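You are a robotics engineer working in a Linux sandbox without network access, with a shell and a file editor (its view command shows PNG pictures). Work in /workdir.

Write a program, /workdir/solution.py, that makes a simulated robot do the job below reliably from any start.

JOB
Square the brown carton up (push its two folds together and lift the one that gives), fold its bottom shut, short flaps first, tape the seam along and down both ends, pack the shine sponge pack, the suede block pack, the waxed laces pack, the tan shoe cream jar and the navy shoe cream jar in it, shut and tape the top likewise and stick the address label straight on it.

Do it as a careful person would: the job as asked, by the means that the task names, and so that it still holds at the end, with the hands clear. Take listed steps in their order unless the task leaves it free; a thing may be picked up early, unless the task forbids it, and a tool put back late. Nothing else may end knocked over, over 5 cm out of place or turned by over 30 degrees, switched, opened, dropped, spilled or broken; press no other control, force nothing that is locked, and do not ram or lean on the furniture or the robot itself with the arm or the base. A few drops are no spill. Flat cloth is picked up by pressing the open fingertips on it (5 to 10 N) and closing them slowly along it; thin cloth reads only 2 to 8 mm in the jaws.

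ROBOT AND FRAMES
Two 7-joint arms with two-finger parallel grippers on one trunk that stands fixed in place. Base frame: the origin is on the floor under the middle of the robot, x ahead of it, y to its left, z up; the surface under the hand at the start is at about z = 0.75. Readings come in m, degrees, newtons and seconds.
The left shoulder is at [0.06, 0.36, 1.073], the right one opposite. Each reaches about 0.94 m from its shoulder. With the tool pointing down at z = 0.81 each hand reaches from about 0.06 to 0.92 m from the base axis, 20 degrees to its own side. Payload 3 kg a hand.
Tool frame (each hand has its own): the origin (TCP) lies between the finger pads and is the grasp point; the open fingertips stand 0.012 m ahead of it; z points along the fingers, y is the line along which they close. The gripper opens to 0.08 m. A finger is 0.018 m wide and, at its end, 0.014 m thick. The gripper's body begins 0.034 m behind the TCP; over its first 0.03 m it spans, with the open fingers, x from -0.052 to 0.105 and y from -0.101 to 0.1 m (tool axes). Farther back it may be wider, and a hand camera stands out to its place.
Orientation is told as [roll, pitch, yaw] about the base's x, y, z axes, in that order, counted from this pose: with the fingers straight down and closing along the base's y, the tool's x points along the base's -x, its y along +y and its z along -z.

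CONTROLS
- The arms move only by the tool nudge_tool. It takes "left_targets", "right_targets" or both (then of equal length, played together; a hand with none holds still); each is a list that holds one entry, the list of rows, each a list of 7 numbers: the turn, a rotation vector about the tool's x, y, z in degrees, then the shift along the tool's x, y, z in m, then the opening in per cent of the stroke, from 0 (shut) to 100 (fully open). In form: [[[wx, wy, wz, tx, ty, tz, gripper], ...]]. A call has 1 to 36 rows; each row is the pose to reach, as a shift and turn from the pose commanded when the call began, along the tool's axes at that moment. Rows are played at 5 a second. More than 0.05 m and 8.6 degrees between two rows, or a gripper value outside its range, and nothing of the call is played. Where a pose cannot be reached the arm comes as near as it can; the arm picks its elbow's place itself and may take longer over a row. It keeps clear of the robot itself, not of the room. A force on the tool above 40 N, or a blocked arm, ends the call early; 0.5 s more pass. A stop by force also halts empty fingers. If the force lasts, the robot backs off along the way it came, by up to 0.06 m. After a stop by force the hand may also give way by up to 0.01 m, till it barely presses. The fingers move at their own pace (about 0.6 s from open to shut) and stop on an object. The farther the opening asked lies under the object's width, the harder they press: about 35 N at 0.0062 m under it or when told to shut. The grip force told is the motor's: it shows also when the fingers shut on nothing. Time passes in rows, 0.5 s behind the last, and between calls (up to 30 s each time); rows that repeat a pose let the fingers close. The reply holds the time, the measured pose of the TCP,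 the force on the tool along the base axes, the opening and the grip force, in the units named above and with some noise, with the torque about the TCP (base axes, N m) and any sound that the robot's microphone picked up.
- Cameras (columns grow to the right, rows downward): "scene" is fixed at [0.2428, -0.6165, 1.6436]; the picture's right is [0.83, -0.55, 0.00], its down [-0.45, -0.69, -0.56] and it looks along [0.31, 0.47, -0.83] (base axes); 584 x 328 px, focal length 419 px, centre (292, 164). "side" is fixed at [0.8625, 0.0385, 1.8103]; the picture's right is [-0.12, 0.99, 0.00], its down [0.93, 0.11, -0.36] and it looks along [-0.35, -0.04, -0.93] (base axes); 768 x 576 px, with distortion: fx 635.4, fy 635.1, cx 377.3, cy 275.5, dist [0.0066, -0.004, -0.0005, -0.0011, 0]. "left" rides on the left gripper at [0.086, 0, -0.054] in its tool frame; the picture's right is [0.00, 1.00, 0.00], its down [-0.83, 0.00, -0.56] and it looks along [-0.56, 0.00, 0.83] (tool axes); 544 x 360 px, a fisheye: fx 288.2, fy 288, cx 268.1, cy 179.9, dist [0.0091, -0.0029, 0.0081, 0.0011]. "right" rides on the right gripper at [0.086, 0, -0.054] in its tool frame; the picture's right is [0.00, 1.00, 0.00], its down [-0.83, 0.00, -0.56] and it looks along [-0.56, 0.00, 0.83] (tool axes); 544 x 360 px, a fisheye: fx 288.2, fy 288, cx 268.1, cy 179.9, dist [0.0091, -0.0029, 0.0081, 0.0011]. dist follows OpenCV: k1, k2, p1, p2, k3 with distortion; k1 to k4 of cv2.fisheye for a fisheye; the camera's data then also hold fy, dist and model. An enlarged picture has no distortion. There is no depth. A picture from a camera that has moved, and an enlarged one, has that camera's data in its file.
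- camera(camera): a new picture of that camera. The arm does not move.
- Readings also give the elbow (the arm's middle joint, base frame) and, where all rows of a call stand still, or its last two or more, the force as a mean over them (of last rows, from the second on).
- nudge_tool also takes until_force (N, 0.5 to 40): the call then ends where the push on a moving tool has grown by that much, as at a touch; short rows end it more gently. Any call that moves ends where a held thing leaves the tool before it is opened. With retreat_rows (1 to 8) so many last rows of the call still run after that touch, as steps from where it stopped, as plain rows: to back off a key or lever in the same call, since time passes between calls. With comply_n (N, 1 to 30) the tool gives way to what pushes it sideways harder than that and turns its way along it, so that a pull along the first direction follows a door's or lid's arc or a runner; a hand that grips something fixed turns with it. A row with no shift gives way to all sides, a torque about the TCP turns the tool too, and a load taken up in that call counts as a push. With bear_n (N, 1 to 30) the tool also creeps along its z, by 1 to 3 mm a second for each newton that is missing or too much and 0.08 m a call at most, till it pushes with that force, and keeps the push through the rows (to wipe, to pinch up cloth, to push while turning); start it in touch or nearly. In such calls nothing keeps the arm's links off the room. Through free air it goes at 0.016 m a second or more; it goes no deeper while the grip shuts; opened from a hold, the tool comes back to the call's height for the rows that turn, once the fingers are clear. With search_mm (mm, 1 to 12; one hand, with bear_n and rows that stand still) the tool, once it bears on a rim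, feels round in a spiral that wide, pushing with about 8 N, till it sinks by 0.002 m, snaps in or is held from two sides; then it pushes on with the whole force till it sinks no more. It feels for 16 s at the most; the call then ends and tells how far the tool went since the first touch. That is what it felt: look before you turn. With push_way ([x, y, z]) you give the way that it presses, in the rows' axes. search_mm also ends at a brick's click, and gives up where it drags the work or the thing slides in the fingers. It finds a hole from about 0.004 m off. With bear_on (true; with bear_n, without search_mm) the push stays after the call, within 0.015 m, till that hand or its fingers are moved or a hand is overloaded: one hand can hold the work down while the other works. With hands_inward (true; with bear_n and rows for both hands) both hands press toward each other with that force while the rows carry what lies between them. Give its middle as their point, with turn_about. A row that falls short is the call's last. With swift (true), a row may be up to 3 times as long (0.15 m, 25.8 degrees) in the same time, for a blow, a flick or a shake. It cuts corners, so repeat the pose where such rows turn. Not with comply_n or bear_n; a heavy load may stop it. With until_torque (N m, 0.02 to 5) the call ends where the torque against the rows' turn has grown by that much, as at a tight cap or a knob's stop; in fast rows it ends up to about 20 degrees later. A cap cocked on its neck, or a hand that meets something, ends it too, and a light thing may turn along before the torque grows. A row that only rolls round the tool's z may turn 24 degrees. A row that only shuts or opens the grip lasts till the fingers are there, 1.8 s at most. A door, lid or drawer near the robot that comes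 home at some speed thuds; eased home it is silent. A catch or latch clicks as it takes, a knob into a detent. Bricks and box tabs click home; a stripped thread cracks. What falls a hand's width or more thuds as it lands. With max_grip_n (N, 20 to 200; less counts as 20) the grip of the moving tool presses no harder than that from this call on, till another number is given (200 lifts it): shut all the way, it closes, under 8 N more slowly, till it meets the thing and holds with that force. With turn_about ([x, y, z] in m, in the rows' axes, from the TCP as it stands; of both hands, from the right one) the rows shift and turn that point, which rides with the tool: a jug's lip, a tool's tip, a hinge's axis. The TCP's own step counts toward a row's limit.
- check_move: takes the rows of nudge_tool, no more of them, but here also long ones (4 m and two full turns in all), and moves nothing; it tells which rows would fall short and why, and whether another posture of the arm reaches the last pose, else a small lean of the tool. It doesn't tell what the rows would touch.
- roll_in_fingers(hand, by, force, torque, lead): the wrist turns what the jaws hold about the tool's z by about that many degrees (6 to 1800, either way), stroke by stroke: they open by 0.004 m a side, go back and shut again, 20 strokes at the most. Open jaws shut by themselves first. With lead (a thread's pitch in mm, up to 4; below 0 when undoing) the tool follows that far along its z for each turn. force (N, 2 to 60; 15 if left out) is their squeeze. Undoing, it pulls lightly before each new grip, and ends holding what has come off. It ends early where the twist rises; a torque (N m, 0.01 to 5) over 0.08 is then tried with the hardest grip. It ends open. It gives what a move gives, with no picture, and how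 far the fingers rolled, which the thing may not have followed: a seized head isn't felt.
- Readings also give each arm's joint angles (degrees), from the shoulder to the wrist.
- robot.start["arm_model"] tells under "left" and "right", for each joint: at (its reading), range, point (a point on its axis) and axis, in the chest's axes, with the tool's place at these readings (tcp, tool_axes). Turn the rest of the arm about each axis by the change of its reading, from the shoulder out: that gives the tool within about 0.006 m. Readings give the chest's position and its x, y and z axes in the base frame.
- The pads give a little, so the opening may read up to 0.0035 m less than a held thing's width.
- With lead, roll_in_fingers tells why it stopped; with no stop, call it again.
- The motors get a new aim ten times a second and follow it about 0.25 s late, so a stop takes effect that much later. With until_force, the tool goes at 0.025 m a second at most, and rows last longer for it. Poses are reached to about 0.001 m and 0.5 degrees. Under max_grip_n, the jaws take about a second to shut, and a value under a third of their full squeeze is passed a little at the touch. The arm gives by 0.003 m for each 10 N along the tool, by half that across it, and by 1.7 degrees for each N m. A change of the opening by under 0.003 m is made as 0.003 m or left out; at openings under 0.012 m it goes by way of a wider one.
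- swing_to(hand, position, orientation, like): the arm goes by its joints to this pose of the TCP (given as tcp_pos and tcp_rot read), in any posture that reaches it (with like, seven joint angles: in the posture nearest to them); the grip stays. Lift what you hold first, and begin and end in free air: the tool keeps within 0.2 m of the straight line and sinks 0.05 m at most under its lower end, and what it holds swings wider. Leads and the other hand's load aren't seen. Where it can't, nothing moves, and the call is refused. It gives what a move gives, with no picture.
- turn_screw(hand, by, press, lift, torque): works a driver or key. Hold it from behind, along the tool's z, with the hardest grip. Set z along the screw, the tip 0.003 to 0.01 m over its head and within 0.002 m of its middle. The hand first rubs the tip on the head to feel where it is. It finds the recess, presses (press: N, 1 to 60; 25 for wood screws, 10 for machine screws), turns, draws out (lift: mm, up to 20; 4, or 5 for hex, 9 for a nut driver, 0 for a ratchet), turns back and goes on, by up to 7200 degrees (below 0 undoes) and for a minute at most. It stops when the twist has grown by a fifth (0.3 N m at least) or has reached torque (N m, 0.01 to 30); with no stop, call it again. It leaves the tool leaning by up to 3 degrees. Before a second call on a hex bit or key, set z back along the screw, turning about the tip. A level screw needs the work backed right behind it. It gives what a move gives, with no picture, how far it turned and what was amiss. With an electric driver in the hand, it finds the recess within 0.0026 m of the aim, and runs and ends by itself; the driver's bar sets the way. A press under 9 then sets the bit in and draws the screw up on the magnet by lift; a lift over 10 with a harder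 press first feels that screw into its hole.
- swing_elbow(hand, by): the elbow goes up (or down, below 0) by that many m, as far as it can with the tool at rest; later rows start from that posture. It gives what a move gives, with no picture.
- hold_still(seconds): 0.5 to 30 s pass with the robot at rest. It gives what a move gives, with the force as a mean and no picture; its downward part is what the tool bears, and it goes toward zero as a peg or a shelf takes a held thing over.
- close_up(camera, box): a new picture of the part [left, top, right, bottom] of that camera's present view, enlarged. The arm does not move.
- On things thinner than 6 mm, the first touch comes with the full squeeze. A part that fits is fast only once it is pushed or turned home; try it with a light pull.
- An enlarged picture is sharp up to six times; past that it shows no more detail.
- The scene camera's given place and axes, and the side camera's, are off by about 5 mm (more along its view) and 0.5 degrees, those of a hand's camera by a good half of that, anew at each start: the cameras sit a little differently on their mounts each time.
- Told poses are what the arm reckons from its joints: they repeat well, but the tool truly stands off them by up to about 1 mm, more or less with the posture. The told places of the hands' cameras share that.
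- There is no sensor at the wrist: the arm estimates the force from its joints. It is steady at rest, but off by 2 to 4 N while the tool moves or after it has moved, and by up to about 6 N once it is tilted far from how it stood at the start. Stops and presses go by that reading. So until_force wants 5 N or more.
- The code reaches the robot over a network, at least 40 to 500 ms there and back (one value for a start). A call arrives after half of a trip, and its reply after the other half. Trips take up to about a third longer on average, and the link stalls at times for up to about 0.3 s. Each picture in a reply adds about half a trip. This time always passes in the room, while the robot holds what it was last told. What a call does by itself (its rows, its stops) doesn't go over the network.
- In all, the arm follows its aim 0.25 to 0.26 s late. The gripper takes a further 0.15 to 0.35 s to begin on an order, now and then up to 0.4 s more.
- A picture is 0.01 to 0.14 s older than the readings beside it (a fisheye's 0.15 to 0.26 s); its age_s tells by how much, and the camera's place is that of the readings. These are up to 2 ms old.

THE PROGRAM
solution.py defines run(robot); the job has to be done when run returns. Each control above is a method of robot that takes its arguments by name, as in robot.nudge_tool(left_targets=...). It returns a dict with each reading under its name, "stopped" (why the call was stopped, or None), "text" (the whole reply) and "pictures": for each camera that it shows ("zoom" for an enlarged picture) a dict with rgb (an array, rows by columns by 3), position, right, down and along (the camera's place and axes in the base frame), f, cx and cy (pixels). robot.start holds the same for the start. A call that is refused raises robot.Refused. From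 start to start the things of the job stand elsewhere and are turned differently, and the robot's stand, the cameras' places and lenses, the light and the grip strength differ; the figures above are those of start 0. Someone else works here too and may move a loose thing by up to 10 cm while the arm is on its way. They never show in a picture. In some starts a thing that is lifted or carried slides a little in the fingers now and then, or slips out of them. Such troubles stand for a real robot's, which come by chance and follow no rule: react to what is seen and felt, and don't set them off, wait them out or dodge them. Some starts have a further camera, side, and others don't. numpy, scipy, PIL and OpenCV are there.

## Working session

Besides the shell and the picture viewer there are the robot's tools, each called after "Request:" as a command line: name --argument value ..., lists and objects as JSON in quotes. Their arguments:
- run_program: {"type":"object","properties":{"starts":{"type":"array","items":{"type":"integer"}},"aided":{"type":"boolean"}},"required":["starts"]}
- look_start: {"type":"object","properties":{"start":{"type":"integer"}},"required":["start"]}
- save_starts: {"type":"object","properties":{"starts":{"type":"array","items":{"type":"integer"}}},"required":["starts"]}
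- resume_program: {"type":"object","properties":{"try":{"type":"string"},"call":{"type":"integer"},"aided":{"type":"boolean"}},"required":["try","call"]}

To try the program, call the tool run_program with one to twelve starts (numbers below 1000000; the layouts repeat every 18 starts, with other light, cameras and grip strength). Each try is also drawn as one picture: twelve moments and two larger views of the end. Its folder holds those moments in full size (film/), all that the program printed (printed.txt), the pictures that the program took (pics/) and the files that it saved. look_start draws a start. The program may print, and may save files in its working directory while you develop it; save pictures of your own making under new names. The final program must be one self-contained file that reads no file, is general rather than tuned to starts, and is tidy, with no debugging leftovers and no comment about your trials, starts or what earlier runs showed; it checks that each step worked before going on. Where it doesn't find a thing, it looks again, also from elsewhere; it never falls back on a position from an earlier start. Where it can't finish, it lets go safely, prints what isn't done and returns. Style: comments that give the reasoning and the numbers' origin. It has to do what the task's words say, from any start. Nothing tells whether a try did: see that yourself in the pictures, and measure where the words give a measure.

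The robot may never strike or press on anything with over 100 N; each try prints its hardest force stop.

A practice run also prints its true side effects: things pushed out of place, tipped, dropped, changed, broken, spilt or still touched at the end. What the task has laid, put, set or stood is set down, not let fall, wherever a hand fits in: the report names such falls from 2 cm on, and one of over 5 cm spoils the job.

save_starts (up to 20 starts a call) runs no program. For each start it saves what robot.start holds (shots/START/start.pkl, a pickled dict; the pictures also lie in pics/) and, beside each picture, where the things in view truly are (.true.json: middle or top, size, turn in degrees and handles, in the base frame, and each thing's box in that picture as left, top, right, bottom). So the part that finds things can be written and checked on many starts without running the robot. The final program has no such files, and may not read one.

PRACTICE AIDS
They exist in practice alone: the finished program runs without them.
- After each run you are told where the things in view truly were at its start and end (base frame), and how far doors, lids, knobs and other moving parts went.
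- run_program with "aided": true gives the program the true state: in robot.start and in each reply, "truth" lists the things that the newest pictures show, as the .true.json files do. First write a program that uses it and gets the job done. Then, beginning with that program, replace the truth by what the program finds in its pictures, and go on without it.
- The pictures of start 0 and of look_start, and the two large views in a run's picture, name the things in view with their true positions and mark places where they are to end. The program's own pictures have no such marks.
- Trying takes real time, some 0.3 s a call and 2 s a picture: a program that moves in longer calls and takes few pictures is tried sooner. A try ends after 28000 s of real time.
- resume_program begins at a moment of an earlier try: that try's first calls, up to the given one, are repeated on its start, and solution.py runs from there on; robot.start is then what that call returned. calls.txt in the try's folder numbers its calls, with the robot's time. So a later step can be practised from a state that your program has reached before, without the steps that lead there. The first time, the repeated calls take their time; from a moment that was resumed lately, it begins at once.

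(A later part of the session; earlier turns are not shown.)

```bash
cd /workdir; tail -c +29001 src/c_moves.py; cat src/d_job.py
```

```text
# ---------------------------------------------------------------------------------------------
# The job
# ---------------------------------------------------------------------------------------------

WORK_YAW = 50       # turned so, the seam runs where the right arm can lead the gun all along it
FLOOR = TABLE + CARD
# Four viewpoints round the board on each side, as (ahead of the flat, out from it, azimuth, angle, distance).
SURVEY = ((0.0, 0.33, -130, 22, 0.42), (0.03, 0.36, 180, 30, 0.34), (-0.02, 0.3, 180, 2, 0.42), (0.04, 0.26, 90, 28, 0.4))


class Job:
    """The steps, each with its check. self.box is the carton as last seen; its `rest` holds its
    skew and, once it stands, the angles of the near, far, right and left flap."""

    def __init__(self, robot):
        self.rig = Rig(robot)
        self.eyes = Eyes(self.rig)
        self.faults = (Failed, robot.Refused)

    def steps(self):
        return [('find the things', self.survey),
                ('open the flat carton', self.open_carton),
                ('stand it up', self.stand_carton),
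                ('square it', self.square_carton),
                ('fold its bottom shut', self.shut),
                ('tape its bottom', self.tape_seam),
                ('turn it over', self.turn_carton),
                ('pack the goods', self.pack_goods),
                ('fold its top shut', self.shut),
                ('tape its top', self.tape_seam),
                ('stick the label on', self.stick_label)]

    def let_go(self):
        self.rig.release()
        for h in HANDS:
            self.rig.rise(h)

    def achieve(self, done, act, look, tries=4):
        """Act and look again till it is done. A thing that was moved meanwhile is just sought anew."""
        why = 'it did not take'
        for _ in range(tries):
            if done():
                return
            try:
                act()
            except Moved as moved:
                why = moved
                for h in HANDS:
                    self.rig.rise(h)
            except self.faults as fault:
                why = fault
                self.let_go()
            look()
        if not done():
            raise Failed(why)

    def see_box(self, kind=None, c=None, yaw=None, rest=None):
        """Look for the carton, both as it should be now and as it was."""
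        was = self.box
        should = np.r_[(was.c if c is None else c)[:2], was.yaw if yaw is None else yaw, was.rest if rest is None else rest]
        guesses = [(kind or was.kind, should)]
        if kind or c is not None or was.kind is LYING:
            guesses.append((was.kind, was.pose))
        self.box = self.eyes.find(*guesses)

    def box_at(self, c, yaw):
        return norm(self.box.c - c) < 0.02 and abs(self.box.yaw - yaw) < 6

    # The places -----------------------------------------------------------------------------

    def survey(self):
        rig, eyes = self.rig, self.eyes
        for h in HANDS[::-1]:
            rig.park(h)
        # The flat lies somewhere in front of the robot, with a board on each side of it.
        flat = eyes.find((LYING, V(0.62, 0.04, 0, 2)), reach=0.25)
        middle, boards, views = at(flat.c - flat.u * 0.085, TABLE), {}, {}
        for h in HANDS:
            s, lens, kind = SIDE[h], eyes.lenses[h], BOARDS[h]
            views[h] = [eyes.look(middle + X * ahead, [(h, s * out, s * azimuth, down, far)])[0]
                        for ahead, out, azimuth, down, far in SURVEY]
            guess = V(middle[0], middle[1] + s * 0.36, 0, 1)
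            board = fit(kind, views[h], guess, 0.15) or eyes.find((kind, guess), reach=0.15)
            pictures = [view.picture for view in views[h] + flat.finder.views if view.lens is lens]
            lens.match(pictures, board.c[0] - kind.size[0] / 2 - 0.03)
            # A board that seems too large tells how much nearer the camera is than it is said to be.
            for _ in range(2):
                far = np.mean([norm(view.origin - at(board.c, BOARD_TOP)) for view in views[h]])
                lens.calibrate(lens.mount[5] + (board.rest[0] - 1) * far)
                views[h] = [view.anew() for view in views[h]]
                board = fit(kind, views[h], board.pose, 0)
            boards[h] = board

        def on_board(kind, h):
            guess = boards[h].pose[:3]
            return fit(kind, views[h], guess, 0.13) or eyes.find((kind, guess))

        rig.park('right')
        self.goods = [on_board(kind, 'left') for kind in GOODS]
        rig.park('left')
        self.gun, self.label = on_board(GUN, 'right'), on_board(LABEL_FED, 'right')
        self.plan(boards)
        self.box = eyes.find((LYING, flat.pose))

    def plan(self, boards):
        """The carton has the lane between the boards, which is little wider than the flat."""
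        def edge(h, x):
            board = boards[h]
            point = board.c - SIDE[h] * board.u * board.kind.size[1] / 2
            return point[1] + (x - point[0]) * board.w[1] / board.w[0]

        near = {h: boards[h].c[0] - boards[h].kind.size[0] / 2 for h in HANDS}
        # The flat is opened so near that the right hand's body (0.1 m) stays short of the tape roll.
        x = near['right'] + 0.046
        left, right = edge('left', x), max(edge('right', x + dx) for dx in (-0.035, 0.135))
        # The left fingertips need 0.034 m of table beside the fold; the right ones can stay over the board.
        self.flat_place = V(x, right + max(0.003, (left - right - FLAT_LEN - 0.034) / 2) + FLAT_LEN - 0.12, 0)
        # Standing, it stays on the table (whose edge is some 0.045 m short of the boards) but near
        # enough for the wrists, and between the tape roll and the goods.
        x = max(0.58, min(near.values()) + 0.075)
        self.lane = V(x, (left + right) / 2, 0)
        self.work_place = V(x, min(max(-0.045, right + 0.195), left - 0.16), 0)
        # Turning over and packing need room for the left hand's body on the side of the goods.
        self.fill_place = V(x, min(left - 0.21, self.lane[1] + 0.02), 0)

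    # The carton -----------------------------------------------------------------------------

    def open_carton(self):
        def placed():
            return norm(self.box.c - self.flat_place) < 0.012 and abs(self.box.yaw) < 2.5

        def act():
            if self.box.rest[0] < 12:
                self.achieve(placed, lambda: slide_flat(self.rig, self.eyes, self.box, self.flat_place),
                             lambda: self.see_box(c=self.flat_place, yaw=0))
            open_flat(self.rig, self.eyes, self.box, x_end())

        def x_end():
            """The level hand that stands it up needs room between the tube and its own shoulder."""
            return max(self.flat_place[0], 0.6 + 0.055 * ramp(-self.lane[1], 0, 0.12))

        # It springs back to about 45 degrees, and has then come 0.12 m to the right.
        self.achieve(lambda: self.box.rest[0] > 32, act,
                     lambda: self.see_box(c=V(x_end(), self.flat_place[1] - 0.12), rest=[45]))

    def stand_carton(self):
        # The pinch is 0.065 m from the middle of the hanging tube.
        self.achieve(lambda: self.box.kind is UPTURNED,
                     lambda: stand_up(self.rig, self.eyes, self.box, self.lane + X * 0.065),
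                     lambda: self.see_box(UPTURNED, self.lane, 0, (55, 0, 0, 0, 0)))

    def square_carton(self):
        def square():
            return abs(self.box.rest[0] - 90) < 5

        def act():
            carry_open(self.rig, self.eyes, self.box, self.work_place, WORK_YAW, None if square() else self.lane)

        self.achieve(lambda: square() and self.box_at(self.work_place, WORK_YAW), act,
                     lambda: self.see_box(c=self.work_place, yaw=WORK_YAW, rest=np.r_[90, self.box.rest[1:]]))

    def shut(self):
        self.square_carton()
        self.achieve(lambda: min(self.box.rest[3:]) > 40, lambda: fold_short(self.rig, self.eyes, self.box),
                     lambda: self.see_box(rest=np.r_[self.box.rest[:3], 88, 88]))
        self.achieve(lambda: min(self.box.rest[1:3]) > 38, lambda: fold_long(self.rig, self.eyes, self.box),
                     lambda: self.see_box(rest=(90, 52, 52, 88, 88)))

    def see_gun(self):
        self.rig.park('left')
        self.gun = self.eyes.find((GUN, self.gun.pose))

    def tape_seam(self):
        rig, eyes = self.rig, self.eyes

        def crowded():
            """The gripper's body reaches 0.1 m to each side and the feeder 0.06 m from the label."""
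            return 0.168 - (self.gun.c - self.label.c) @ self.label.u

        def act():
            self.see_gun()
            self.achieve(lambda: abs(crowded()) < 0.006, lambda: shift_gun(rig, eyes, self.gun, crowded()), self.see_gun)
            tape(rig, eyes, self.gun, self.box)

        def look():
            """The usual views show the seam and the left end; the right end needs one more."""
            nonlocal taped
            self.see_box(rest=(90, 90, 90, 90, 90))
            box = self.box
            end = eyes.look(at(box.c - box.u * 0.1, box.top - 0.02), [('right', 0, box.yaw - 115, 48, 0.27)])
            taped = min(box.rest[1:3]) > 70 and tape_shows(box, box.finder.views + end, (-1, 1))

        taped = False
        self.achieve(lambda: taped, act, look)

    def turn_carton(self):
        def look():
            """Both ways up it has much the same outline, so the tape on top tells."""
            upturned = self.box
            self.see_box(UPRIGHT, rest=(90, 0, 0, 0, 0))
            views = self.box.finder.views
            upturned = fit(UPTURNED, views, np.r_[self.box.pose[:3], upturned.rest], 0)
            self.box = upturned if tape_shows(upturned, views, ()) else fit(UPRIGHT, views, np.r_[self.box.pose[:4], 0, 0, 0, 0], 0)

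        def act():
            self.achieve(lambda: self.box_at(self.fill_place, 0),
                         lambda: carry_shut(self.rig, self.eyes, self.box, self.fill_place),
                         lambda: self.see_box(c=self.fill_place, yaw=0))
            turn_over(self.rig, self.eyes, self.box)

        self.achieve(lambda: self.box.kind is UPRIGHT, act, look)

    # The goods and the label ----------------------------------------------------------------

    def pack_goods(self):
        rig, eyes = self.rig, self.eyes
        self.achieve(lambda: self.box.rest[1] < -30, lambda: splay_near_flap(rig, eyes, self.box),
                     lambda: self.see_box(rest=(90, -45, 0, 0, 0)))
        # The hand only fits over the carton's middle line, so the goods make two piles there: the
        # packs, largest first, by the far wall and the jars by the near one. Both end under the lid.
        piles = {0.032: FLOOR, -0.047: FLOOR}
        while self.goods:
            length, width, height = self.goods[0].kind.size
            across = -0.047 if length == width else 0.032
            self.pack_next(across, piles[across])
            piles[across] += height
            self.goods.pop(0)
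        self.see_box()

    def pack_next(self, across, foot):
        rig, eyes, kind = self.rig, self.eyes, self.goods[0].kind
        jar, packed = kind.most is not None, False

        def act():
            nonlocal packed
            rig.park('right')
            thing = self.goods[0] = eyes.find((kind, self.goods[0].pose))
            # The camera's side of the hand: from these, the wrist turns to the carton within its range.
            camera_yaw = 90 if jar else wrap(thing.yaw + 135, 180) - 135
            # Over the near pile, the gripper's back meets the carton's rim 0.017 m above the floor.
            pack(rig, eyes, thing, camera_yaw, self.box, across, max(foot, FLOOR + 0.017 * jar))
            place = self.box.c + self.box.w * across
            inside = fit(good(kind.name, kind.colour, kind.size, foot), [eyes.view('left')], np.r_[place[:2], self.box.yaw], 0.05)
            packed = inside.quality > 0.1       # it is dark in there

        self.achieve(lambda: packed, act, lambda: packed or self.see_box())

    def stick_label(self):
        rig, eyes = self.rig, self.eyes
        stage = 'fed'

        def act():
            nonlocal stage
            rig.park('left')
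            if stage == 'fed':
                self.label = eyes.find((LABEL_FED, self.label.pose))
                take_label(rig, eyes, self.label)
                stage = 'held'
            # In the middle of the near flap, as the leaflet shows it.
            lay_label(rig, eyes, self.box, self.box.c - self.box.w * 0.04)
            stage = 'laid'

        self.achieve(lambda: stage == 'laid', act, self.see_box)
        box = self.box
        guess = np.r_[(box.c - box.w * 0.04)[:2], box.yaw + 90]
        label = fit(LABEL_LAID, box.finder.views, guess, 0.06) or eyes.find((LABEL_LAID, guess))
        rig.park('left')
        press_label(rig, label, box)
        self.see_box()
        label = fit(LABEL_LAID, self.box.finder.views, label.pose, 0.03)
        if not label or abs(wrap(label.yaw - self.box.yaw, 90)) > 5:
            raise Failed('the label does not lie straight on the lid')


def run(robot):
    job = Job(robot)
    steps = job.steps()
    try:
        while steps:
            steps[0][1]()
            steps.pop(0)
    except job.faults as why:
        print(f'Stopped, as {why}. Not done: {", ".join(what for what, _ in steps)}.')
    try:
        if steps:
            job.let_go()
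        for h in HANDS:
            job.rig.park(h)
    except job.faults as why:
        print(f'The hands are not parked, as {why}.')
```

```bash
cd /workdir; cat dev/b.sh dev/logs.sh dev/views.py dev/dry.py dev/old/dbg.py dev/t_truth.py; cat dev/see.py
```

```text
#!/bin/bash
# usage: b.sh main [from [upto [call0]]]
cd /workdir; cat src/a_core.py src/b_see.py src/c_job.py src/dbg.py src/t_truth.py src/$1.py > solution.py 2>/dev/null; echo "FROM, UPTO, CALL0 = '${2:-open}', '${3:-label}', ${4:-0}" >> solution.py; python3 -m py_compile solution.py && echo built $@
#!/bin/bash
# usage: logs.sh nruns [pic...]  : tails of the last n runs' logs, montage of the named pictures
cd /workdir; rm -f tmp/a.png; n=$1; shift; F=""
for R in $(ls -d runs/* | sort -V | tail -$n); do echo "== $R"; awk '/^    [lr] \[/{sub(/^ +/,""); printf " | %s", $0; next} {printf "\n%s", $0}' $R/log.txt | grep -E "${G:-.}" | sed -E "${Q:-s/ q \[[^]]*\] sw -?[0-9]+//g}; s/ t=[0-9.]+ //" | cut -c1-${W:-220} | tail -${N:-60}; for p in "$@"; do for q in $R/$p.png; do [ -f $q ] && F="$F $q"; done; done; done
echo; date +%T; [ -n "$F" ] && python3 dev/mont.py tmp/a.png ${C:-3} ${PW:-480} $F
import json, glob, sys, numpy as np
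from PIL import Image
def load(run, tags=None):
    files = sorted(glob.glob(f'{run}/pics/*.png'), key=lambda f: int(f.split('/')[-1].split('_')[0])); V = [json.loads(l) for l in open(f'{run}/views.json')]
    files = files[len(files) - len(V):]; out = []
    for v, f in zip(V, files):
        assert f.endswith(v['camera'] + '.png'), (f, v['camera'])
        if tags and v['tag'] not in tags: continue
        P = json.load(open(f[:-4] + '.json'))
        for k in ('position', 'right', 'down', 'along', 'dist'):
            if k in P: P[k] = np.array(P[k], float)
        P['rgb'] = np.array(Image.open(f).convert('RGB')); P.update(v); P['file'] = f; P['T'] = {t['name']: t for t in v['truth'] or []}; out.append(P)
    return out
def sheet(images, cols, width, out='/workdir/tmp/a.png', labels=None):
    import cv2
    ims = [cv2.resize(np.ascontiguousarray(i), (width, int(i.shape[0] * width / i.shape[1])), interpolation=cv2.INTER_AREA) for i in images]; h = max(i.shape[0] for i in ims)
    S = np.zeros((h * -(-len(ims) // cols), width * cols, 3), np.uint8)
    for k, i in enumerate(ims):
        if labels: cv2.putText(i, labels[k], (3, 12), cv2.FONT_HERSHEY_SIMPLEX, 0.42, (255, 255, 0), 1, cv2.LINE_AA)
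        S[k // cols * h:k // cols * h + i.shape[0], k % cols * width:(k % cols + 1) * width] = i if i.ndim == 3 else i[..., None]
    Image.fromarray(S).save(out)
if __name__ == '__main__':
    V = load(sys.argv[1], sys.argv[4].split(',') if len(sys.argv) > 4 else None); V = [v for v in V if v['camera'] in ('left', 'right')]
    sheet([v['rgb'] for v in V], int(sys.argv[2]), int(sys.argv[3]), labels=[f"{v['n']} {v['camera'][0]} {v['tag']}" for v in V])
"""Kinematic stand-in for the robot: min-norm local IK, clearances against a box model of the table's things."""
import sys, json, glob, math, pickle, numpy as np
sys.path.insert(0, '/workdir/dev')
import ak
from scipy.spatial.transform import Rotation as Rot
DOWN = np.diag([-1., 1, -1])
def frames(h, q):
    r = np.radians(q) * ak.SG[h]; S = ak.SH[h]; A = np.zeros((7, 3)); P = np.zeros((7, 3))
    R = np.eye(3); A[0] = R[:, 2]; R = R @ ak.Rz(r[0]); A[1] = R[:, 1]; R = R @ ak.Ry(r[1]); A[2] = R[:, 2]; R = R @ ak.Rz(r[2]); P[:3] = S
    E = S + R @ ak.UA; P[3] = E; A[3] = R[:, 1]; R = R @ ak.Ry(r[3]); W = E + R @ ak.FA; P[4] = P[5] = W
    A[4] = R[:, 2]; R = R @ ak.Rz(r[4]); A[5] = R[:, 1]; R5 = R; R = R @ ak.Ry(r[5]); p = W + R @ ak.HA; P[6] = p; A[6] = R[:, 2]
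    return p, R @ ak.Rz(r[6]), P, A * ak.SG[h][:, None], R5
def logm(M):
    v = np.array([M[2, 1] - M[1, 2], M[0, 2] - M[2, 0], M[1, 0] - M[0, 1]]) / 2; s = np.linalg.norm(v)
    return v if s < 1e-9 else v / s * math.atan2(s, (np.trace(M) - 1) / 2)
def ik(h, p, R, q, it=25):
    lo, hi = ak.LIM[h][:, 0] + 0.5, ak.LIM[h][:, 1] - 0.5; q = q.copy()
    for _ in range(it):
        pp, RR, P, A, _ = frames(h, q); er = np.r_[p - pp, 0.3 * logm(R @ RR.T)]
        if np.linalg.norm(er) < 3e-4: break
        J = np.vstack([np.cross(A, pp - P).T, 0.3 * A.T])
        for _ in range(3):
            dq = np.degrees(J.T @ np.linalg.solve(J @ J.T + 2e-4 * np.eye(6), er))
            bad = ((q <= lo + 1e-9) & (dq < 0)) | ((q >= hi - 1e-9) & (dq > 0))
            if not bad.any(): break
            J[:, bad] = 0
        q = np.clip(q + dq * min(1, 12 / (np.abs(dq).max() + 1e-12)), lo, hi)
    return q, np.linalg.norm(er)
def grid(xs, ys, zs): return np.array([(x, y, z) for x in xs for y in ys for z in zs], float)
BODY = np.vstack([grid((-.02, .02), np.linspace(-.1, .1, 9), (-.034,)), grid((-.032, .032), np.linspace(-.1, .1, 7), (-.06, -.1)),
                  grid((.075, .106), (-.02, .02), (-.048, -.078)), grid((-.052,), (-.03, .03), (-.04, -.077)),
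                  [(.044 * math.cos(a), .044 * math.sin(a), z) for a in np.arange(0, 6.28, 0.785) for z in (-.11, -.15, -.19)]])
def hand_pts(g): 
    w = g * 0.0004
    return np.vstack([BODY, grid((-.009, .009), (-w - .014, w + .014), (.012,)), grid((-.009, .009), (-w - .02, w + .02), (-.02,))])
def spheres(h, q):
    p, R, P, A, R5 = frames(h, q); S, E, W = P[0], P[3], P[4]; top = p - R[:, 2] * 0.2071
    return np.array([np.r_[S + (E - S) * k, .07] for k in (0.3, .65, 1)] + [np.r_[E + (W - E) * k, .062] for k in (.25, .5, .75)] + [np.r_[W, .058], np.r_[top, .052], np.r_[top - R[:, 2] * .04, .052]])
def things(s):
    T = {}
    for f in glob.glob(f'/workdir/shots/{s}/pics/*.true.json'):
        for t in json.load(open(f))['things']: T[t['name']] = t
    if 'order board' not in T:
        c = T['shine sponge pack']['centre']; T['order board'] = dict(centre=[c[0] - .057, c[1] + .041, .754], yaw=T['shine sponge pack']['yaw'] + 3)
    return T
def obstacles(T):
    L = T['address label']; a = L['yaw'] + 90; f = np.array([math.cos(math.radians(a)), math.sin(math.radians(a)), 0]); e = np.array([-f[1], f[0], 0])
    H = np.array(L['centre']) - .019 * f + .14 * e; H[2] = 0; up = lambda z: np.array([0, 0, z])
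    O = {'feeder': (H + .045 * f - .14 * e + up(.796), (.06, .06, .0385), a), 'gun': (H + .16 * f + .018 * e + up(.788), (.085, .062, .029), a), 'handle': (H + up(.78), (.06, .016, .02), a),
         'leaflet': (np.array([H[0] + .42, H[1] + .17, .84]), (.08, .2, .09), 0), 'table': (np.array([H[0] - .135 + .5, 0, .7]), (.5, 1, .05), 0)}
    for n, t in T.items():
        if 'pack' in n or 'jar' in n: O[n.split()[0]] = (np.array(t['centre']), np.array(t['size']) / 2, t['yaw'])
    return O
def box_dist(pts, box):
    c, half, yaw = box; d = np.abs((pts - c) @ ak.Rz(math.radians(yaw))) - half
    return np.linalg.norm(np.maximum(d, 0), axis=1) + np.minimum(d.max(1), 0)
class Dry:
    fore = 0.09
    class Refused(Exception): pass
    def __init__(s, layout, verbose=0):
        st = pickle.load(open(f'/workdir/shots/{layout}/start.pkl', 'rb')); s.T = things(layout); s.O = obstacles(s.T); s.verbose = verbose
        s.q = {h: np.array(st[h + '_joint angles'], float) for h in ('left', 'right')}; s.g = {h: 100. for h in s.q}; s.t = 0; s.n = 0
        s.cmd = {h: frames(h, s.q[h])[:2] for h in s.q}; s.start = s.reply(); s.notes = []; s.ignore = set(); s.tag = ''; s.held = {}
    def reply(s, stopped=None):
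        r = dict(stopped=stopped, text='', time=round(s.t, 1))
        for h, q in s.q.items():
            p, R = frames(h, q)[:2]
            r.update({h + '_tcp_pos': p.tolist(), h + '_tcp_rot': Rot.from_matrix(R @ DOWN.T).as_euler('xyz', degrees=True).tolist(), h + '_ft_force': [0, 0, 0], h + '_torque': [0, 0, 0],
                      h + '_grip_width': round(s.g[h] * .0008, 4), h + '_grip_force': 0, h + '_elbow': frames(h, q)[2][3].tolist(), h + '_joint angles': q.tolist()})
        return r
    def note(s, key, value):
        s.notes.append((s.n, key, value))
    def check(s, moved):
        pts = {}; sp = {h: spheres(h, s.q[h]) for h in s.q}
        for h in s.q:
            p, R = frames(h, s.q[h])[:2]; pts[h] = p + np.vstack([hand_pts(s.g[h])] + ([s.held[h]] if h in s.held else [])) @ R.T
        for h in moved:
            m = ak.margin(h, s.q[h])
            if m < 3: s.note(h[0] + ' limit j%d' % (1 + np.argmin(np.minimum(s.q[h] - ak.LIM[h][:, 0], ak.LIM[h][:, 1] - s.q[h]))), m)
            for n, B in s.O.items():
                if n in s.ignore: continue
                d = min(box_dist(pts[h] if n != 'table' else pts[h][:len(BODY)], B).min(), (box_dist(sp[h][:, :3], B) - sp[h][:, 3]).min())
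                if d < 0.006: s.note(h[0] + ' hits ' + n, d)
        a, b = sp['left'], sp['right']
        d = min((np.linalg.norm(a[:, None, :3] - b[None, :, :3], axis=2) - a[:, None, 3] - b[None, :, 3]).min(), np.linalg.norm(pts['left'][:, None] - pts['right'][None], axis=2).min() - .005,
                (np.linalg.norm(pts['left'][:, None] - b[None, :, :3], axis=2) - b[None, :, 3]).min(), (np.linalg.norm(pts['right'][:, None] - a[None, :, :3], axis=2) - a[None, :, 3]).min())
        if d < 0.02: s.note('arms', d)
        d = min((np.linalg.norm(pts['left'][:, None] - b[None, 3:7, :3], axis=2) - b[None, 3:7, 3]).min(), (np.linalg.norm(pts['right'][:, None] - a[None, 3:7, :3], axis=2) - a[None, 3:7, 3]).min(),
                (np.linalg.norm(a[:, None, :3] - b[None, 3:7, :3], axis=2) - a[:, None, 3] - b[None, 3:7, 3]).min(), (np.linalg.norm(b[:, None, :3] - a[None, 3:7, :3], axis=2) - b[:, None, 3] - a[None, 3:7, 3]).min())
        if d < s.fore: s.note('forearm', d)
    def nudge_tool(s, left_targets=None, right_targets=None, **kw):
        s.n += 1; rows = {h: r[0] for h, r in (('left', left_targets), ('right', right_targets)) if r}; base = dict(s.cmd); err = {h: 0 for h in rows}
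        n = len(next(iter(rows.values()))); assert n <= 36
        for i in range(n):
            for h, r in rows.items():
                p0, R0 = base[h]; p = p0 + R0 @ r[i][3:6]; R = R0 @ Rot.from_rotvec(np.radians(r[i][:3])).as_matrix()
                assert np.linalg.norm(p - s.cmd[h][0]) <= 0.0501 and np.degrees(np.linalg.norm(logm(R @ s.cmd[h][1].T))) <= 8.61, 'row too long'
                q, e = ik(h, p, R, s.q[h]); jump = np.abs(q - s.q[h]).max()
                if jump > 30: s.note(h[0] + ' fast', -jump)
                s.q[h] = q; s.cmd[h] = (p, R); s.g[h] = r[i][6]; err[h] = max(err[h], e)
            s.check(rows)
        for h in rows:
            if err[h] > 0.002: s.note(h[0] + ' SHORT', -err[h]); s.cmd[h] = frames(h, s.q[h])[:2]
        s.t += n * 0.2 + 0.8
        return s.reply()
    def swing_to(s, hand, position, orientation, like):
        s.n += 1; p = np.array(position); R = Rot.from_euler('xyz', orientation, degrees=True).as_matrix() @ DOWN; q0 = s.q[hand]; q1 = np.array(like); p0 = frames(hand, q0)[0]; off = sink = 0
        for k in np.linspace(0, 1, 14)[1:]:
            s.q[hand] = q0 + (q1 - q0) * k; x = frames(hand, s.q[hand])[0]; d = p - p0; u = np.clip((x - p0) @ d / (d @ d + 1e-9), 0, 1)
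            off = max(off, np.linalg.norm(x - p0 - d * u)); sink = max(sink, min(p[2], p0[2]) - x[2]); s.check([hand])
        if off > 0.18: s.note(hand[0] + ' swing off', -off)
        if sink > 0.045: s.note(hand[0] + ' swing sinks', -sink)
        s.cmd[hand] = (p, R); s.t += 3
        return s.reply()
    def swing_elbow(s, hand, by):
        s.n += 1; q = s.q[hand]; z1 = frames(hand, q)[2][3][2] + by; p, R = s.cmd[hand]
        for _ in range(200):
            pp, RR, P, A, _ = frames(hand, q); left = z1 - P[3][2]
            if abs(left) < 0.002: break
            N = np.linalg.svd(np.vstack([np.cross(A, pp - P).T, A.T]))[2][-1]; rate = np.cross(A[:3], P[3] - P[:3])[:, 2] @ N[:3]
            q2 = ik(hand, p, R, q + np.sign(rate * left) * N * 1.0)[0]
            if ak.margin(hand, q2) < 1 and ak.margin(hand, q2) < ak.margin(hand, q) + 1e-6: break
            q = q2
        s.q[hand] = q; s.check([hand]); s.t += 2
        return s.reply()
    def hold_still(s, seconds): s.n += 1; s.t += seconds; return s.reply()
    def camera(s, camera): s.n += 1; return dict(pictures={camera: None}, truth=[])
    def report(s, tags):
        out = {}
        for n, k, v in s.notes:
            tag = next((t for m, t in tags if m >= n), '?'); out[(tag, k)] = min(out.get((tag, k), 9e9), v)
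        return '; '.join(f'{t}: {k} {v:.3f}' if abs(v) < 1 else f'{t}: {k} {v:.0f}' for (t, k), v in out.items())
def load(files, verbose):
    ns = {}; tags = []
    ns.update(CALL0=0)
    for f in files: exec(compile(open(f).read(), f, 'exec'), ns)
    def show(b, tag='', hands=None):
        tags.append((b.robot.n, tag))
        if verbose and (verbose is True or any(v in tag for v in verbose)):
            for h in hands or getattr(b, 'moved', ()): print(f'   {tag:10s}', h[0], np.round(b.pos(h), 3), np.round(b.robot.q[h]).astype(int), 'sw', round(ak.swivel(h, b.robot.q[h])))
    ns.update(show=show, log=lambda *a: None, truth=lambda *a, **k: None, save=lambda *a: None, record=lambda *a: None, TAGS=tags)
    return ns
if __name__ == '__main__':
    from multiprocessing import Pool
    main = sys.argv[1]; layouts = range(18) if sys.argv[2] == 'all' else [int(v) for v in sys.argv[2].split(',')]
    verbose = (sys.argv[3] == 'v' or sys.argv[3].split(',')) if len(sys.argv) > 3 else False
    def one(s):
        ns = load(['src/a_core.py', 'src/b_see.py', 'src/c_job.py', 'src/t_truth.py', f'src/{main}.py'], verbose); r = Dry(s); b = ns['Rig'](r); end = ''
        try: ns['dry'](b, r.T)
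        except ns['Failed'] as e: end = 'FAILED ' + str(e) + ' after ' + str(ns['TAGS'][-2:])
        return f'{s:2d} t={r.t:.0f} n={r.n} {r.report(ns["TAGS"])} {end}'
    if verbose:
        for s in layouts: print(one(s))
    else:
        with Pool(2) as pool:
            for line in pool.imap(one, layouts): print(line, flush=True)
from PIL import Image
LOG = open('log.txt', 'w')
def log(*a): print(*a, file=LOG, flush=True)
def swivel_of(b, h):
    q = np.radians(b.last[h + '_joint angles']) * JOINT_SIGN[h]
    R3 = Rz(q[0]) @ Ry(q[1]) @ Rz(q[2]); e = R3 @ UPPER_ARM; d = unit(e + R3 @ Ry(q[3]) @ FOREARM)
    up = unit(Z - d * d[2]); return math.degrees(math.atan2(e @ (-SIDE[h] * np.cross(d, up)), e @ up))
def show(b, tag='', hands=None):
    L = b.last; s = f"[{b.robot.n}] {tag} t={L.get('time')} {(L.get('stopped') or '')[:90]}"
    for h in hands or getattr(b, 'moved', HANDS):
        s += '\n    ' + ' '.join(str(x).replace(' ', '') for x in (h[0], [round(v, 3) for v in L[h + '_tcp_pos']], [round(v) for v in L[h + '_tcp_rot']], 'F', [round(v) for v in L[h + '_ft_force']], 'T', [round(v, 1) for v in L[h + '_torque']], 'w', L[h + '_grip_width'], 'q', [round(v) for v in L[h + '_joint angles']], 'sw', round(swivel_of(b, h))))
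    log(s)
import json
VIEWS = open('views.json', 'w'); KNOWN = {}
def record(b, camera, tag, reply):
    KNOWN.update({t['name']: t for t in reply.get('truth') or []})
    print(json.dumps(dict(n=b.robot.n, camera=camera, tag=tag, truth=reply.get('truth'), state={k: v for k, v in b.last.items() if k.split('_')[0] in HANDS}), default=lambda a: np.asarray(a).tolist()), file=VIEWS, flush=True)
def save(P, name): Image.fromarray(P['rgb'] if isinstance(P, dict) else P).save(name + '.png')
class Counted:
    def __init__(s, r): s._r = r; s.n = CALL0; s.start = r.start; s.Refused = r.Refused
    def __getattr__(s, k):
        f = getattr(s._r, k)
        def call(**kw):
            s.n += 1; return f(**kw)
        return call
def truth(b, cams=('side',), name=None, keys=('carton',)):
    T = {}
    for c in cams:
        try: P = b.picture(c)
        except b.robot.Refused: P = b.picture('scene')
        if name: save(P, name + ('' if c == cams[0] else '_' + c))
        T.update({t['name']: t for t in b.truth or []})
    out = []
    for n, t in T.items():
        if any(k in n for k in keys) and 'leaflet' not in n:
            n = n.replace('brown carton ', '').replace('brown carton', 'C').replace(' flap', '').replace('bottom', 'bot')
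            out.append(f"{n}={t['now']:.0f}" if 'now' in t else f"{n}@{t.get('centre', t.get('top'))} y{t.get('yaw')} t{t.get('tilt')}".replace(', ', ','))
    log(f'[{b.robot.n}] truth:', '; '.join(out))
    return T
def zoom_at(b, cam, X0, size, name):
    P = b.picture(cam); d = X0 - P['position']; c = d @ P['along']
    u, v = P['cx'] + P['f'] * (d @ P['right']) / c, P['cy'] + P['f'] * (d @ P['down']) / c; r = size * P['f'] / c / 2
    H, W = P['rgb'].shape[:2]
    save(b.robot.close_up(camera=cam, box=[int(x) for x in (max(0, u - r), max(0, v - r * 0.75), min(W, u + r), min(H, v + r * 0.75))])['pictures']['zoom'], name)
def run(robot):
    b = Rig(Counted(robot))
    try: main(b)
    except (Failed, robot.Refused) as e:
        log('ABORT', repr(e)); print('ABORT', e); truth(b, ('side', 'scene'), 'abort')
def true_flat(T):
    t = T['brown carton inside']; yaw = t['yaw'] + 90
    return at(V(*t['top']) + heading(yaw) * 0.0445 - heading(yaw + 90) * 0.085, TABLE), yaw
def true_scene(T):
    L = T['address label']; yaw = L['yaw'] + 90; f, e = heading(yaw), heading(yaw + 90)
    gb = V(*L['centre']) + 0.0752 * f + 0.0719 * e
    handle = V(*L['centre']) - 0.019 * f + 0.14 * e
    O = T['order board']; y2 = O['yaw'] + 90
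    x = handle[0] - 0.04
    right = max((gb + 0.14 * e + f * s)[1] for s in (-0.17, x + 0.135 - gb[0]))
    left = (V(*O['centre']) - 0.115 * heading(y2 + 90) + heading(y2) * (x - O['centre'][0]))[1]
    return handle, yaw, right, left
def true_tube(b, name=None):
    """lying: middle of the upper long flap's near edge"""
    T = truth(b, ('side', 'scene'), name)
    th = [t['now'] if 'back' not in n else 180 - t['now'] for n, t in T.items() if n.endswith('wall')][0]
    f = V(*T['brown carton']['centre']) if 'brown carton' in T else None
    return T, th, f
def true_box(b, name=None):
    """standing: middle, yaw of w, theta"""
    T = truth(b, ('side', 'scene'), name)
    th = ([t['now'] if 'back' not in n else 180 - t['now'] for n, t in T.items() if n.endswith('wall')] + [90])[0]
    F = V(*T['brown carton']['centre']); yaw = T['brown carton']['yaw'] + 90
    yaw = wrap(yaw - 25, 180) + 25; w, u = box_axes(yaw); s = 1 if F[2] > 0.85 else -1
    c = at(F + s * HALF_W * (w * sind(th) - u * cosd(th)), 0); log('   box', c.round(4), yaw, th, 'Fz', F[2])
    return c, yaw, th, T
def true_gun(b):
    T = truth(b, ('side', 'scene'), keys=('gun',)); t = T['red tape gun']
    return V(*t['handles'][0]), t['yaw']
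"""Offline harness for the perception."""
import sys, os, pickle, time; sys.path.insert(0, '/workdir/dev')
import views as VW
for f in ('a_core', 'b_see'): exec(compile(open(f'/workdir/src/{f}.py').read(), f, 'exec'))
RUNS = ['057_start22', '057_start29', '057_start34', '058_start37', '058_start52', '058_start32', '058_start40', '058_start23', '058_start48', '061_start32']
def hiding(P):
    S = P.get('state'); h = P['camera']
    if not S:
        A = np.column_stack([P['right'], P['down'], P['along']]); C = np.column_stack([Y, V(-cosd(34), 0, -sind(34)), V(-sind(34), 0, cosd(34))]); R = A @ C.T
        return hand_solids(P['position'] - R @ V(0.086, 0, -0.054), R, 0.08)[:3]
    out = []
    for k in HANDS:
        s = hand_solids(V(*S[k + '_tcp_pos']), Rotation.from_euler('xyz', S[k + '_tcp_rot'], degrees=True).as_matrix() @ DOWN, S[k + '_grip_width'])
        out += s[:3] if k == h else s
    return out
def lenses(run):
    base = {'061_start32': '058_start32'}.get(run, run); f = f'/workdir/tmp/lens_{base}.pkl'
    Ps = VW.load('/workdir/runs/' + base, ('overview', 'survey', 'flat')); L = {}
    old = pickle.load(open(f, 'rb')) if os.path.exists(f) else {}
    for h in HANDS:
        mine = [P for P in Ps if P['camera'] == h]; L[h] = Lens(mine[0])
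        if h in old: L[h].mount = old[h]
        else:
            T = {}; [T.update(P['T']) for P in Ps]
            l = L[h]; l.match(mine, T['address label']['centre'][0] - 0.14); l.calibrate(0.0)
            vs = [View(P, l, hiding(P)) for P in mine if P['tag'] == 'survey']
            if h == 'left': c, size = V(*T['waxed laces pack']['centre']) + V(0.05, 0.08, 0), V(0.225, 0.23)
            else: c, size = V(*T['address label']['centre']) + V(0.075, 0.07, 0), V(0.36, 0.28)
            F = Finder(vs, 'board', lambda x, y, yaw, k: [slab(x, y, yaw, size * k, BOARD_TOP, 0.001)])
            p, q = F.search(around(c, 0.08, 0.016, (-12, -6, 0, 6, 12), 1), (0.008, 0.008, 3, 0.02))
            l.calibrate((p[3] - 1) * np.mean([norm(v.origin - at(p, BOARD_TOP)) for v in vs])); print(run, h, round(q, 2), np.degrees(l.mount[:3]).round(2), (l.mount[3:] * 1000).round(1))
    pickle.dump({h: L[h].mount for h in HANDS}, open(f, 'wb')); return L
def groups(run, tags):
    """consecutive pictures with one tag"""
    L = lenses(run); out = []; last = None; known = {}
    for P in VW.load('/workdir/runs/' + run):
        known = dict(known, **P['T'])
        if P['camera'] not in HANDS: continue
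        if P['tag'] in tags:
            v = View(P, L[P['camera']], hiding(P))
            if last and last[0] == P['tag'] and P['n'] - last[1] <= 2: out[-1][1].append(v); out[-1][2] = known
            else: out.append([P['tag'], [v], known])
        last = (P['tag'], P['n'])
    return out
def drawn(view, solids, votes=None, crop=True):
    im = np.dstack([view.lens.flatten(view.picture['rgb'][..., k]) for k in range(3)]).clip(0, 255)
    if votes is not None:
        v = votes[0] / (view.lens.weight + 1e-6); im = im * 0.6 + np.dstack([np.clip(-v, 0, 1) * 25, np.clip(v, 0, 1) * 110, (votes[1] == 0) * 70])
    im = np.ascontiguousarray(im.clip(0, 255).astype(np.uint8)); m = view.cover(solids)
    cv2.drawContours(im, cv2.findContours(m, cv2.RETR_LIST, cv2.CHAIN_APPROX_NONE)[0], -1, (255, 0, 255), 1)
    if crop and m.any():
        x, y, w, h = cv2.boundingRect(m); r = int(max(w, h) * 0.62) + 8; im = cv2.getRectSubPix(im, (2 * r, 2 * r), (x + w / 2, y + h / 2))
    return im
def true_box(T):
    th = ([t['now'] if 'back' not in n else 180 - t['now'] for n, t in T.items() if n.endswith('wall')] + [90])[0]
    F = V(*T['brown carton']['centre']); yaw = wrap(T['brown carton']['yaw'] + 65, 180) + 25; w, u = box_axes(yaw); s = 1 if F[2] > 0.85 else -1
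    return at(F + s * HALF_W * (w * sind(th) - u * cosd(th)), 0), yaw, th, s
def pmap(f, items):
    from multiprocessing import Pool
    cv2.setNumThreads(1)
    with Pool(2) as p: return p.map(f, items, chunksize=1)
```

```bash
cd /workdir; cat dev/old/m3.py; cat dev/old/t_truth.py | head -60; ls runs | tail -30; ls shots | head -50; df -h . | tail -1
```

```text
STAGES = 'open stand square fold shift tape flip splay pack fold2 tape2 label'.split()
def brief(T, keys=('carton',)):
    out = []
    for n, t in T.items():
        if any(k in n for k in keys) and 'leaflet' not in n and 'inside' not in n:
            n = n.replace('brown carton ', '').replace('brown carton', 'C').replace(' flap', '').replace('bottom', 'bot')
            out.append(f"{n}={t['now']:.0f}" if 'now' in t else f"{n}@{t.get('centre', t.get('top'))} y{t.get('yaw')} t{t.get('tilt')}".replace(', ', ','))
    return '; '.join(out)
def main(b, DRY=None):
    import os
    todo = STAGES[STAGES.index(FROM):STAGES.index(UPTO) + 1] if not DRY else os.environ.get('S', ' '.join(STAGES)).split()
    def stage(n):
        if n in todo: log(f'=== {n} begins after call {b.robot.n}')
        return n in todo
    def ignore(*names):
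        if DRY: b.robot.ignore = set(names)
    def seen(c, top, tag, need='brown carton'):
        if not DRY: KNOWN.clear()
        watch(b, c, top, tag)
        if DRY: return DRY
        for cam in ('side', 'scene'):
            if need not in KNOWN:
                try: b.picture(cam, 'extra')
                except b.robot.Refused: pass
        log(f'[{b.robot.n}] {tag}:', brief(KNOWN)); return dict(KNOWN)
    def theta(T): return ([t['now'] if 'back' not in n else 180 - t['now'] for n, t in T.items() if n.endswith('wall')] + [90])[0]
    def box(c, yaw, top, tag, th=90):
        T = seen(c, top, tag)
        if DRY: return c, yaw, th
        th = theta(T); F = V(*T['brown carton']['centre']); yaw = wrap(T['brown carton']['yaw'] + 65, 180) + 25; w, u = box_axes(yaw); s = 1 if F[2] > 0.85 else -1
        c1 = at(F + s * HALF_W * (w * sind(th) - u * cosd(th)), 0); log('   box', c1.round(4), yaw, th, 'Fz', F[2], 'off', (c1 - at(c, 0)).round(4))
        return c1, yaw, th
    def gun(h2, gy):
        aim(b, 'right', at(h2 + V(0.06, -0.04, 0), 0.8), 180, 30, 0.3); b.picture('right', 'gun')
        if DRY: return h2, gy
        t = KNOWN['red tape gun']; log('   gun', t['handles'][0], t['yaw']); return V(*t['handles'][0]), t['yaw']
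    park(b, 'right'); park(b, 'left')
    if DRY and os.environ.get('S'): pass
    elif 'open' in todo:
        overview(b); T = DRY or dict({t['name']: t for t in b.robot.start.get('truth') or []}, **KNOWN)
        survey(b, true_flat(T)[0] if DRY or 'brown carton' not in T else at(V(*T['brown carton']['centre']) - heading(T['brown carton']['yaw'] + 180) * 0.085, TABLE))
    else:
        for cam in ('left', 'right', 'scene'): b.picture(cam, 'extra')
    T = DRY or {t['name']: t for t in b.robot.start.get('truth') or []}
    if not DRY: T.update(KNOWN)
    handle, gyaw, right, left = true_scene(T)
    near = min(handle[0] - 0.09, T['order board']['centre'][0] - 0.1125)
    work = V(max(0.58, near + 0.075), np.clip(-0.045, right + 0.195, left - 0.16), 0); psi = K['psi']
    mid = V(work[0], (left + right) / 2, 0); fill = V(work[0], min(left - K['py'], mid[1] + 0.02), 0); log('work', work, 'mid', mid, 'handle', handle)
    def flat(T):
        if DRY or 'brown carton' not in T: return true_flat(T)
        t = T['brown carton']; yaw = t['yaw'] + 90
        return at(V(*t['centre']) - heading(yaw + 90) * 0.085, TABLE), yaw
    if stage('open'):
        c, yaw = flat(T); slack = left - right - FLAT_LEN
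        to = V(handle[0] - 0.04, right + FLAT_LEN / 2 + max(0.003, (slack - 0.034) / 2), TABLE)
        c, yaw = flat(seen(c, TABLE, 'flat'))
        for attempt in range(3):
            slide_flat(b, c, yaw, to); c, yaw = flat(seen(to, TABLE, 'slid'))
            if DRY: c, yaw = to, 0
            log('to', to, 'is', c, yaw)
            if norm(c - to) < 0.012 and abs(yaw) < 2.5: break
        x = max(c[0], 0.6 + K['kx'] * ramp(-mid[1], 0, 0.12))
        open_tube(b, c[0], c[1] + FLAT_LEN / 2, x)
    if stage('stand'):
        T2 = seen(V(max(0.6, handle[0] - 0.04), mid[1] - 0.07, 0), 0.89, 'open')
        th, F = (44, V(x, to[1] - 0.035, 0.752)) if DRY else (theta(T2), V(*T2['brown carton']['centre']))
        edge = F + V(-0.1355, -0.17 * cosd(th) + 0.055, 0.17 * sind(th) + 0.004)
        park(b, 'left'); stand_up(b, edge, mid + V(0.065, 0, 0))
    if stage('square'):
        c, yaw, th = box(mid, 0, 1.022, 'stood', 55); square_up(b, c, yaw, th, mid, work, psi, TABLE + 0.245)
    if stage('fold'):
        c, yaw, th = box(work, psi, 1.022, 'squared'); fold_short(b, c, yaw, TOP_DOWN)
        c, yaw, th = box(work, psi, 1.022, 'short'); fold_long(b, c, yaw, TOP_DOWN)
    h2 = handle + heading(gyaw + 90) * 0.028
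    def taping(top, name):
        c, yaw, th = box(work, psi, top + 0.06, name + '0'); park(b, 'left'); h3, gy = gun(h2, gyaw); ignore('handle', 'gun')
        take_gun(b, h3, gy); route = gun_route(h3, gy, c, yaw, top); b.go(right=route); show(b, 'route')
        tape(b, c, yaw, top); put_gun(b, route); ignore(); c, yaw, _ = box(c, yaw, top, name + '1'); w, u = box_axes(yaw)
        aim(b, 'right', at(c - u * 0.1, top - 0.02), yaw - K['taz'], 48, 0.27); b.picture('right', name + ' end')
        aim(b, 'left', at(c + u * 0.1, top - 0.02), yaw + 75, 48, 0.27); b.picture('left', name + ' end')
        return c, yaw
    if stage('shift'):
        park(b, 'left'); ignore('handle', 'gun'); shift_gun(b, *gun(handle, gyaw), 0.028); ignore()
    if DRY:
        for n in ('gun', 'handle'): c_, h_, y_ = b.robot.O[n]; b.robot.O[n] = (c_ + h2 - handle, h_, y_)
    c, yaw = work, psi
    if stage('tape'): c, yaw = taping(TOP_DOWN, 'tape')
    if stage('flip'):
        if 'tape' not in todo: c, yaw, th = box(work, psi, TOP_DOWN, 'tape1')
        turn_shut_box(b, c, yaw, fill, TOP_DOWN)
        c, yaw, th = box(fill, 0, TOP_DOWN, 'turned'); flip(b, c, yaw)
        
    if stage('splay'):
        c, yaw, th = box(fill, 0, 0.937, 'flipped'); splay(b, c, yaw, TOP_UP)
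    if stage('pack'):
        c, yaw, th = box(fill, 0, 0.937, 'splayed'); park(b, 'right')
        for n, cy, *rest in GOODS:
            aim(b, 'left', V(*T[n]['centre']), 180, 30, 0.27); b.picture('left', 'item')
            if not DRY: T.update(KNOWN); log('   ', brief({n: T[n]}, (n,)))
            if DRY: b.robot.ignore |= {n.split()[0]}
            pack(b, c, yaw, V(*T[n]['centre']), cy + (wrap(T[n]['yaw'] + 90 * ('sponge' in n), 180) - 90 * ('sponge' in n) if 'pack' in n else 0), *rest, 'jar' in n)
    if stage('fold2'):
        c, yaw, th = box(fill, 0, 0.937, 'packed'); log(DRY or brief(KNOWN, ('pack', 'jar'))); square_up(b, c, yaw, 90, fill, work, psi, TOP_UP + 0.06, 90)
        c, yaw, th = box(work, psi, 0.937, 'yawed'); log(DRY or brief(KNOWN, ('pack', 'jar'))); fold_short(b, c, yaw, TOP_UP)
        c, yaw, th = box(work, psi, 0.937, 'short2'); fold_long(b, c, yaw, TOP_UP, True)
    if stage('tape2'): c, yaw = taping(TOP_UP, 'top')
    if stage('label'):
        if 'tape2' not in todo: c, yaw, th = box(work, psi, TOP_UP, 'top1')
        park(b, 'left'); aim(b, 'right', V(*T['address label']['centre']), 180, 30, 0.27); b.picture('right', 'label')
        if not DRY: T.update(KNOWN)
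        ignore('feeder'); take_label(b, V(*T['address label']['centre']), T['address label']['yaw'] + 90); ignore(); lay_label(b, c, yaw, TOP_UP)
        c, yaw, th = box(c, yaw, TOP_UP, 'laid'); park(b, 'left')
        press_label(b, at(c + heading(yaw) * K['lw'] if DRY else KNOWN['address label']['centre'], TOP_UP), yaw)
        box(c, yaw, TOP_UP, 'end'); log(DRY or brief(KNOWN, ('address',)))
    log('=== end after call', b.robot.n)
def dry(b, T):
    import os
    K.update(eval(os.environ.get('K', '{}'))); main(b, T)
def true_flat(T):
    t = T['brown carton inside']; yaw = t['yaw'] + 90
    return at(V(*t['top']) + heading(yaw) * 0.0445 - heading(yaw + 90) * 0.085, TABLE), yaw
def true_scene(T):
    L = T['address label']; yaw = L['yaw'] + 90; f, e = heading(yaw), heading(yaw + 90)
    gb = V(*L['centre']) + 0.0752 * f + 0.0719 * e
    handle = V(*L['centre']) - 0.019 * f + 0.14 * e
    O = T['order board']; y2 = O['yaw'] + 90
    x = handle[0] - 0.04
    right = max((gb + 0.14 * e + f * s)[1] for s in (-0.17, x + 0.135 - gb[0]))
    left = (V(*O['centre']) - 0.115 * heading(y2 + 90) + heading(y2) * (x - O['centre'][0]))[1]
    return handle, yaw, right, left
def true_tube(b, name=None):
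    """lying: middle of the upper long flap's near edge"""
    T = truth(b, ('side', 'scene'), name)
    th = [t['now'] if 'back' not in n else 180 - t['now'] for n, t in T.items() if n.endswith('wall')][0]
    f = V(*T['brown carton']['centre']) if 'brown carton' in T else None
    return T, th, f
def true_box(b, name=None):
    """standing: middle, yaw of w, theta"""
    T = truth(b, ('side', 'scene'), name)
    th = ([t['now'] if 'back' not in n else 180 - t['now'] for n, t in T.items() if n.endswith('wall')] + [90])[0]
    F = V(*T['brown carton']['centre']); yaw = T['brown carton']['yaw'] + 90
    yaw = wrap(yaw - 25, 180) + 25; w, u = box_axes(yaw); s = 1 if F[2] > 0.85 else -1
    c = at(F + s * HALF_W * (w * sind(th) - u * cosd(th)), 0); log('   box', c.round(4), yaw, th, 'Fz', F[2])
    return c, yaw, th, T
def true_gun(b):
    T = truth(b, ('side', 'scene'), keys=('gun',)); t = T['red tape gun']
    return V(*t['handles'][0]), t['yaw']
041_start14
041_start5
042_start5
043_start5
044_start5
045_start5
046_start5
047_start5
048_start5
049_start5
050_start5
051_start5
052_start5
053_start5
054_start5
055_start5
056_start5
057_start19
057_start22
057_start29
057_start34
058_start23
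058_start32
058_start37
058_start40
058_start48
058_start52
059_start32
060_start32
061_start32
0
1
10
11
12
13
14
15
16
17
2
3
4
5
6
7
8
9
/dev/vda        252G  2.6G   79G   4% /
```

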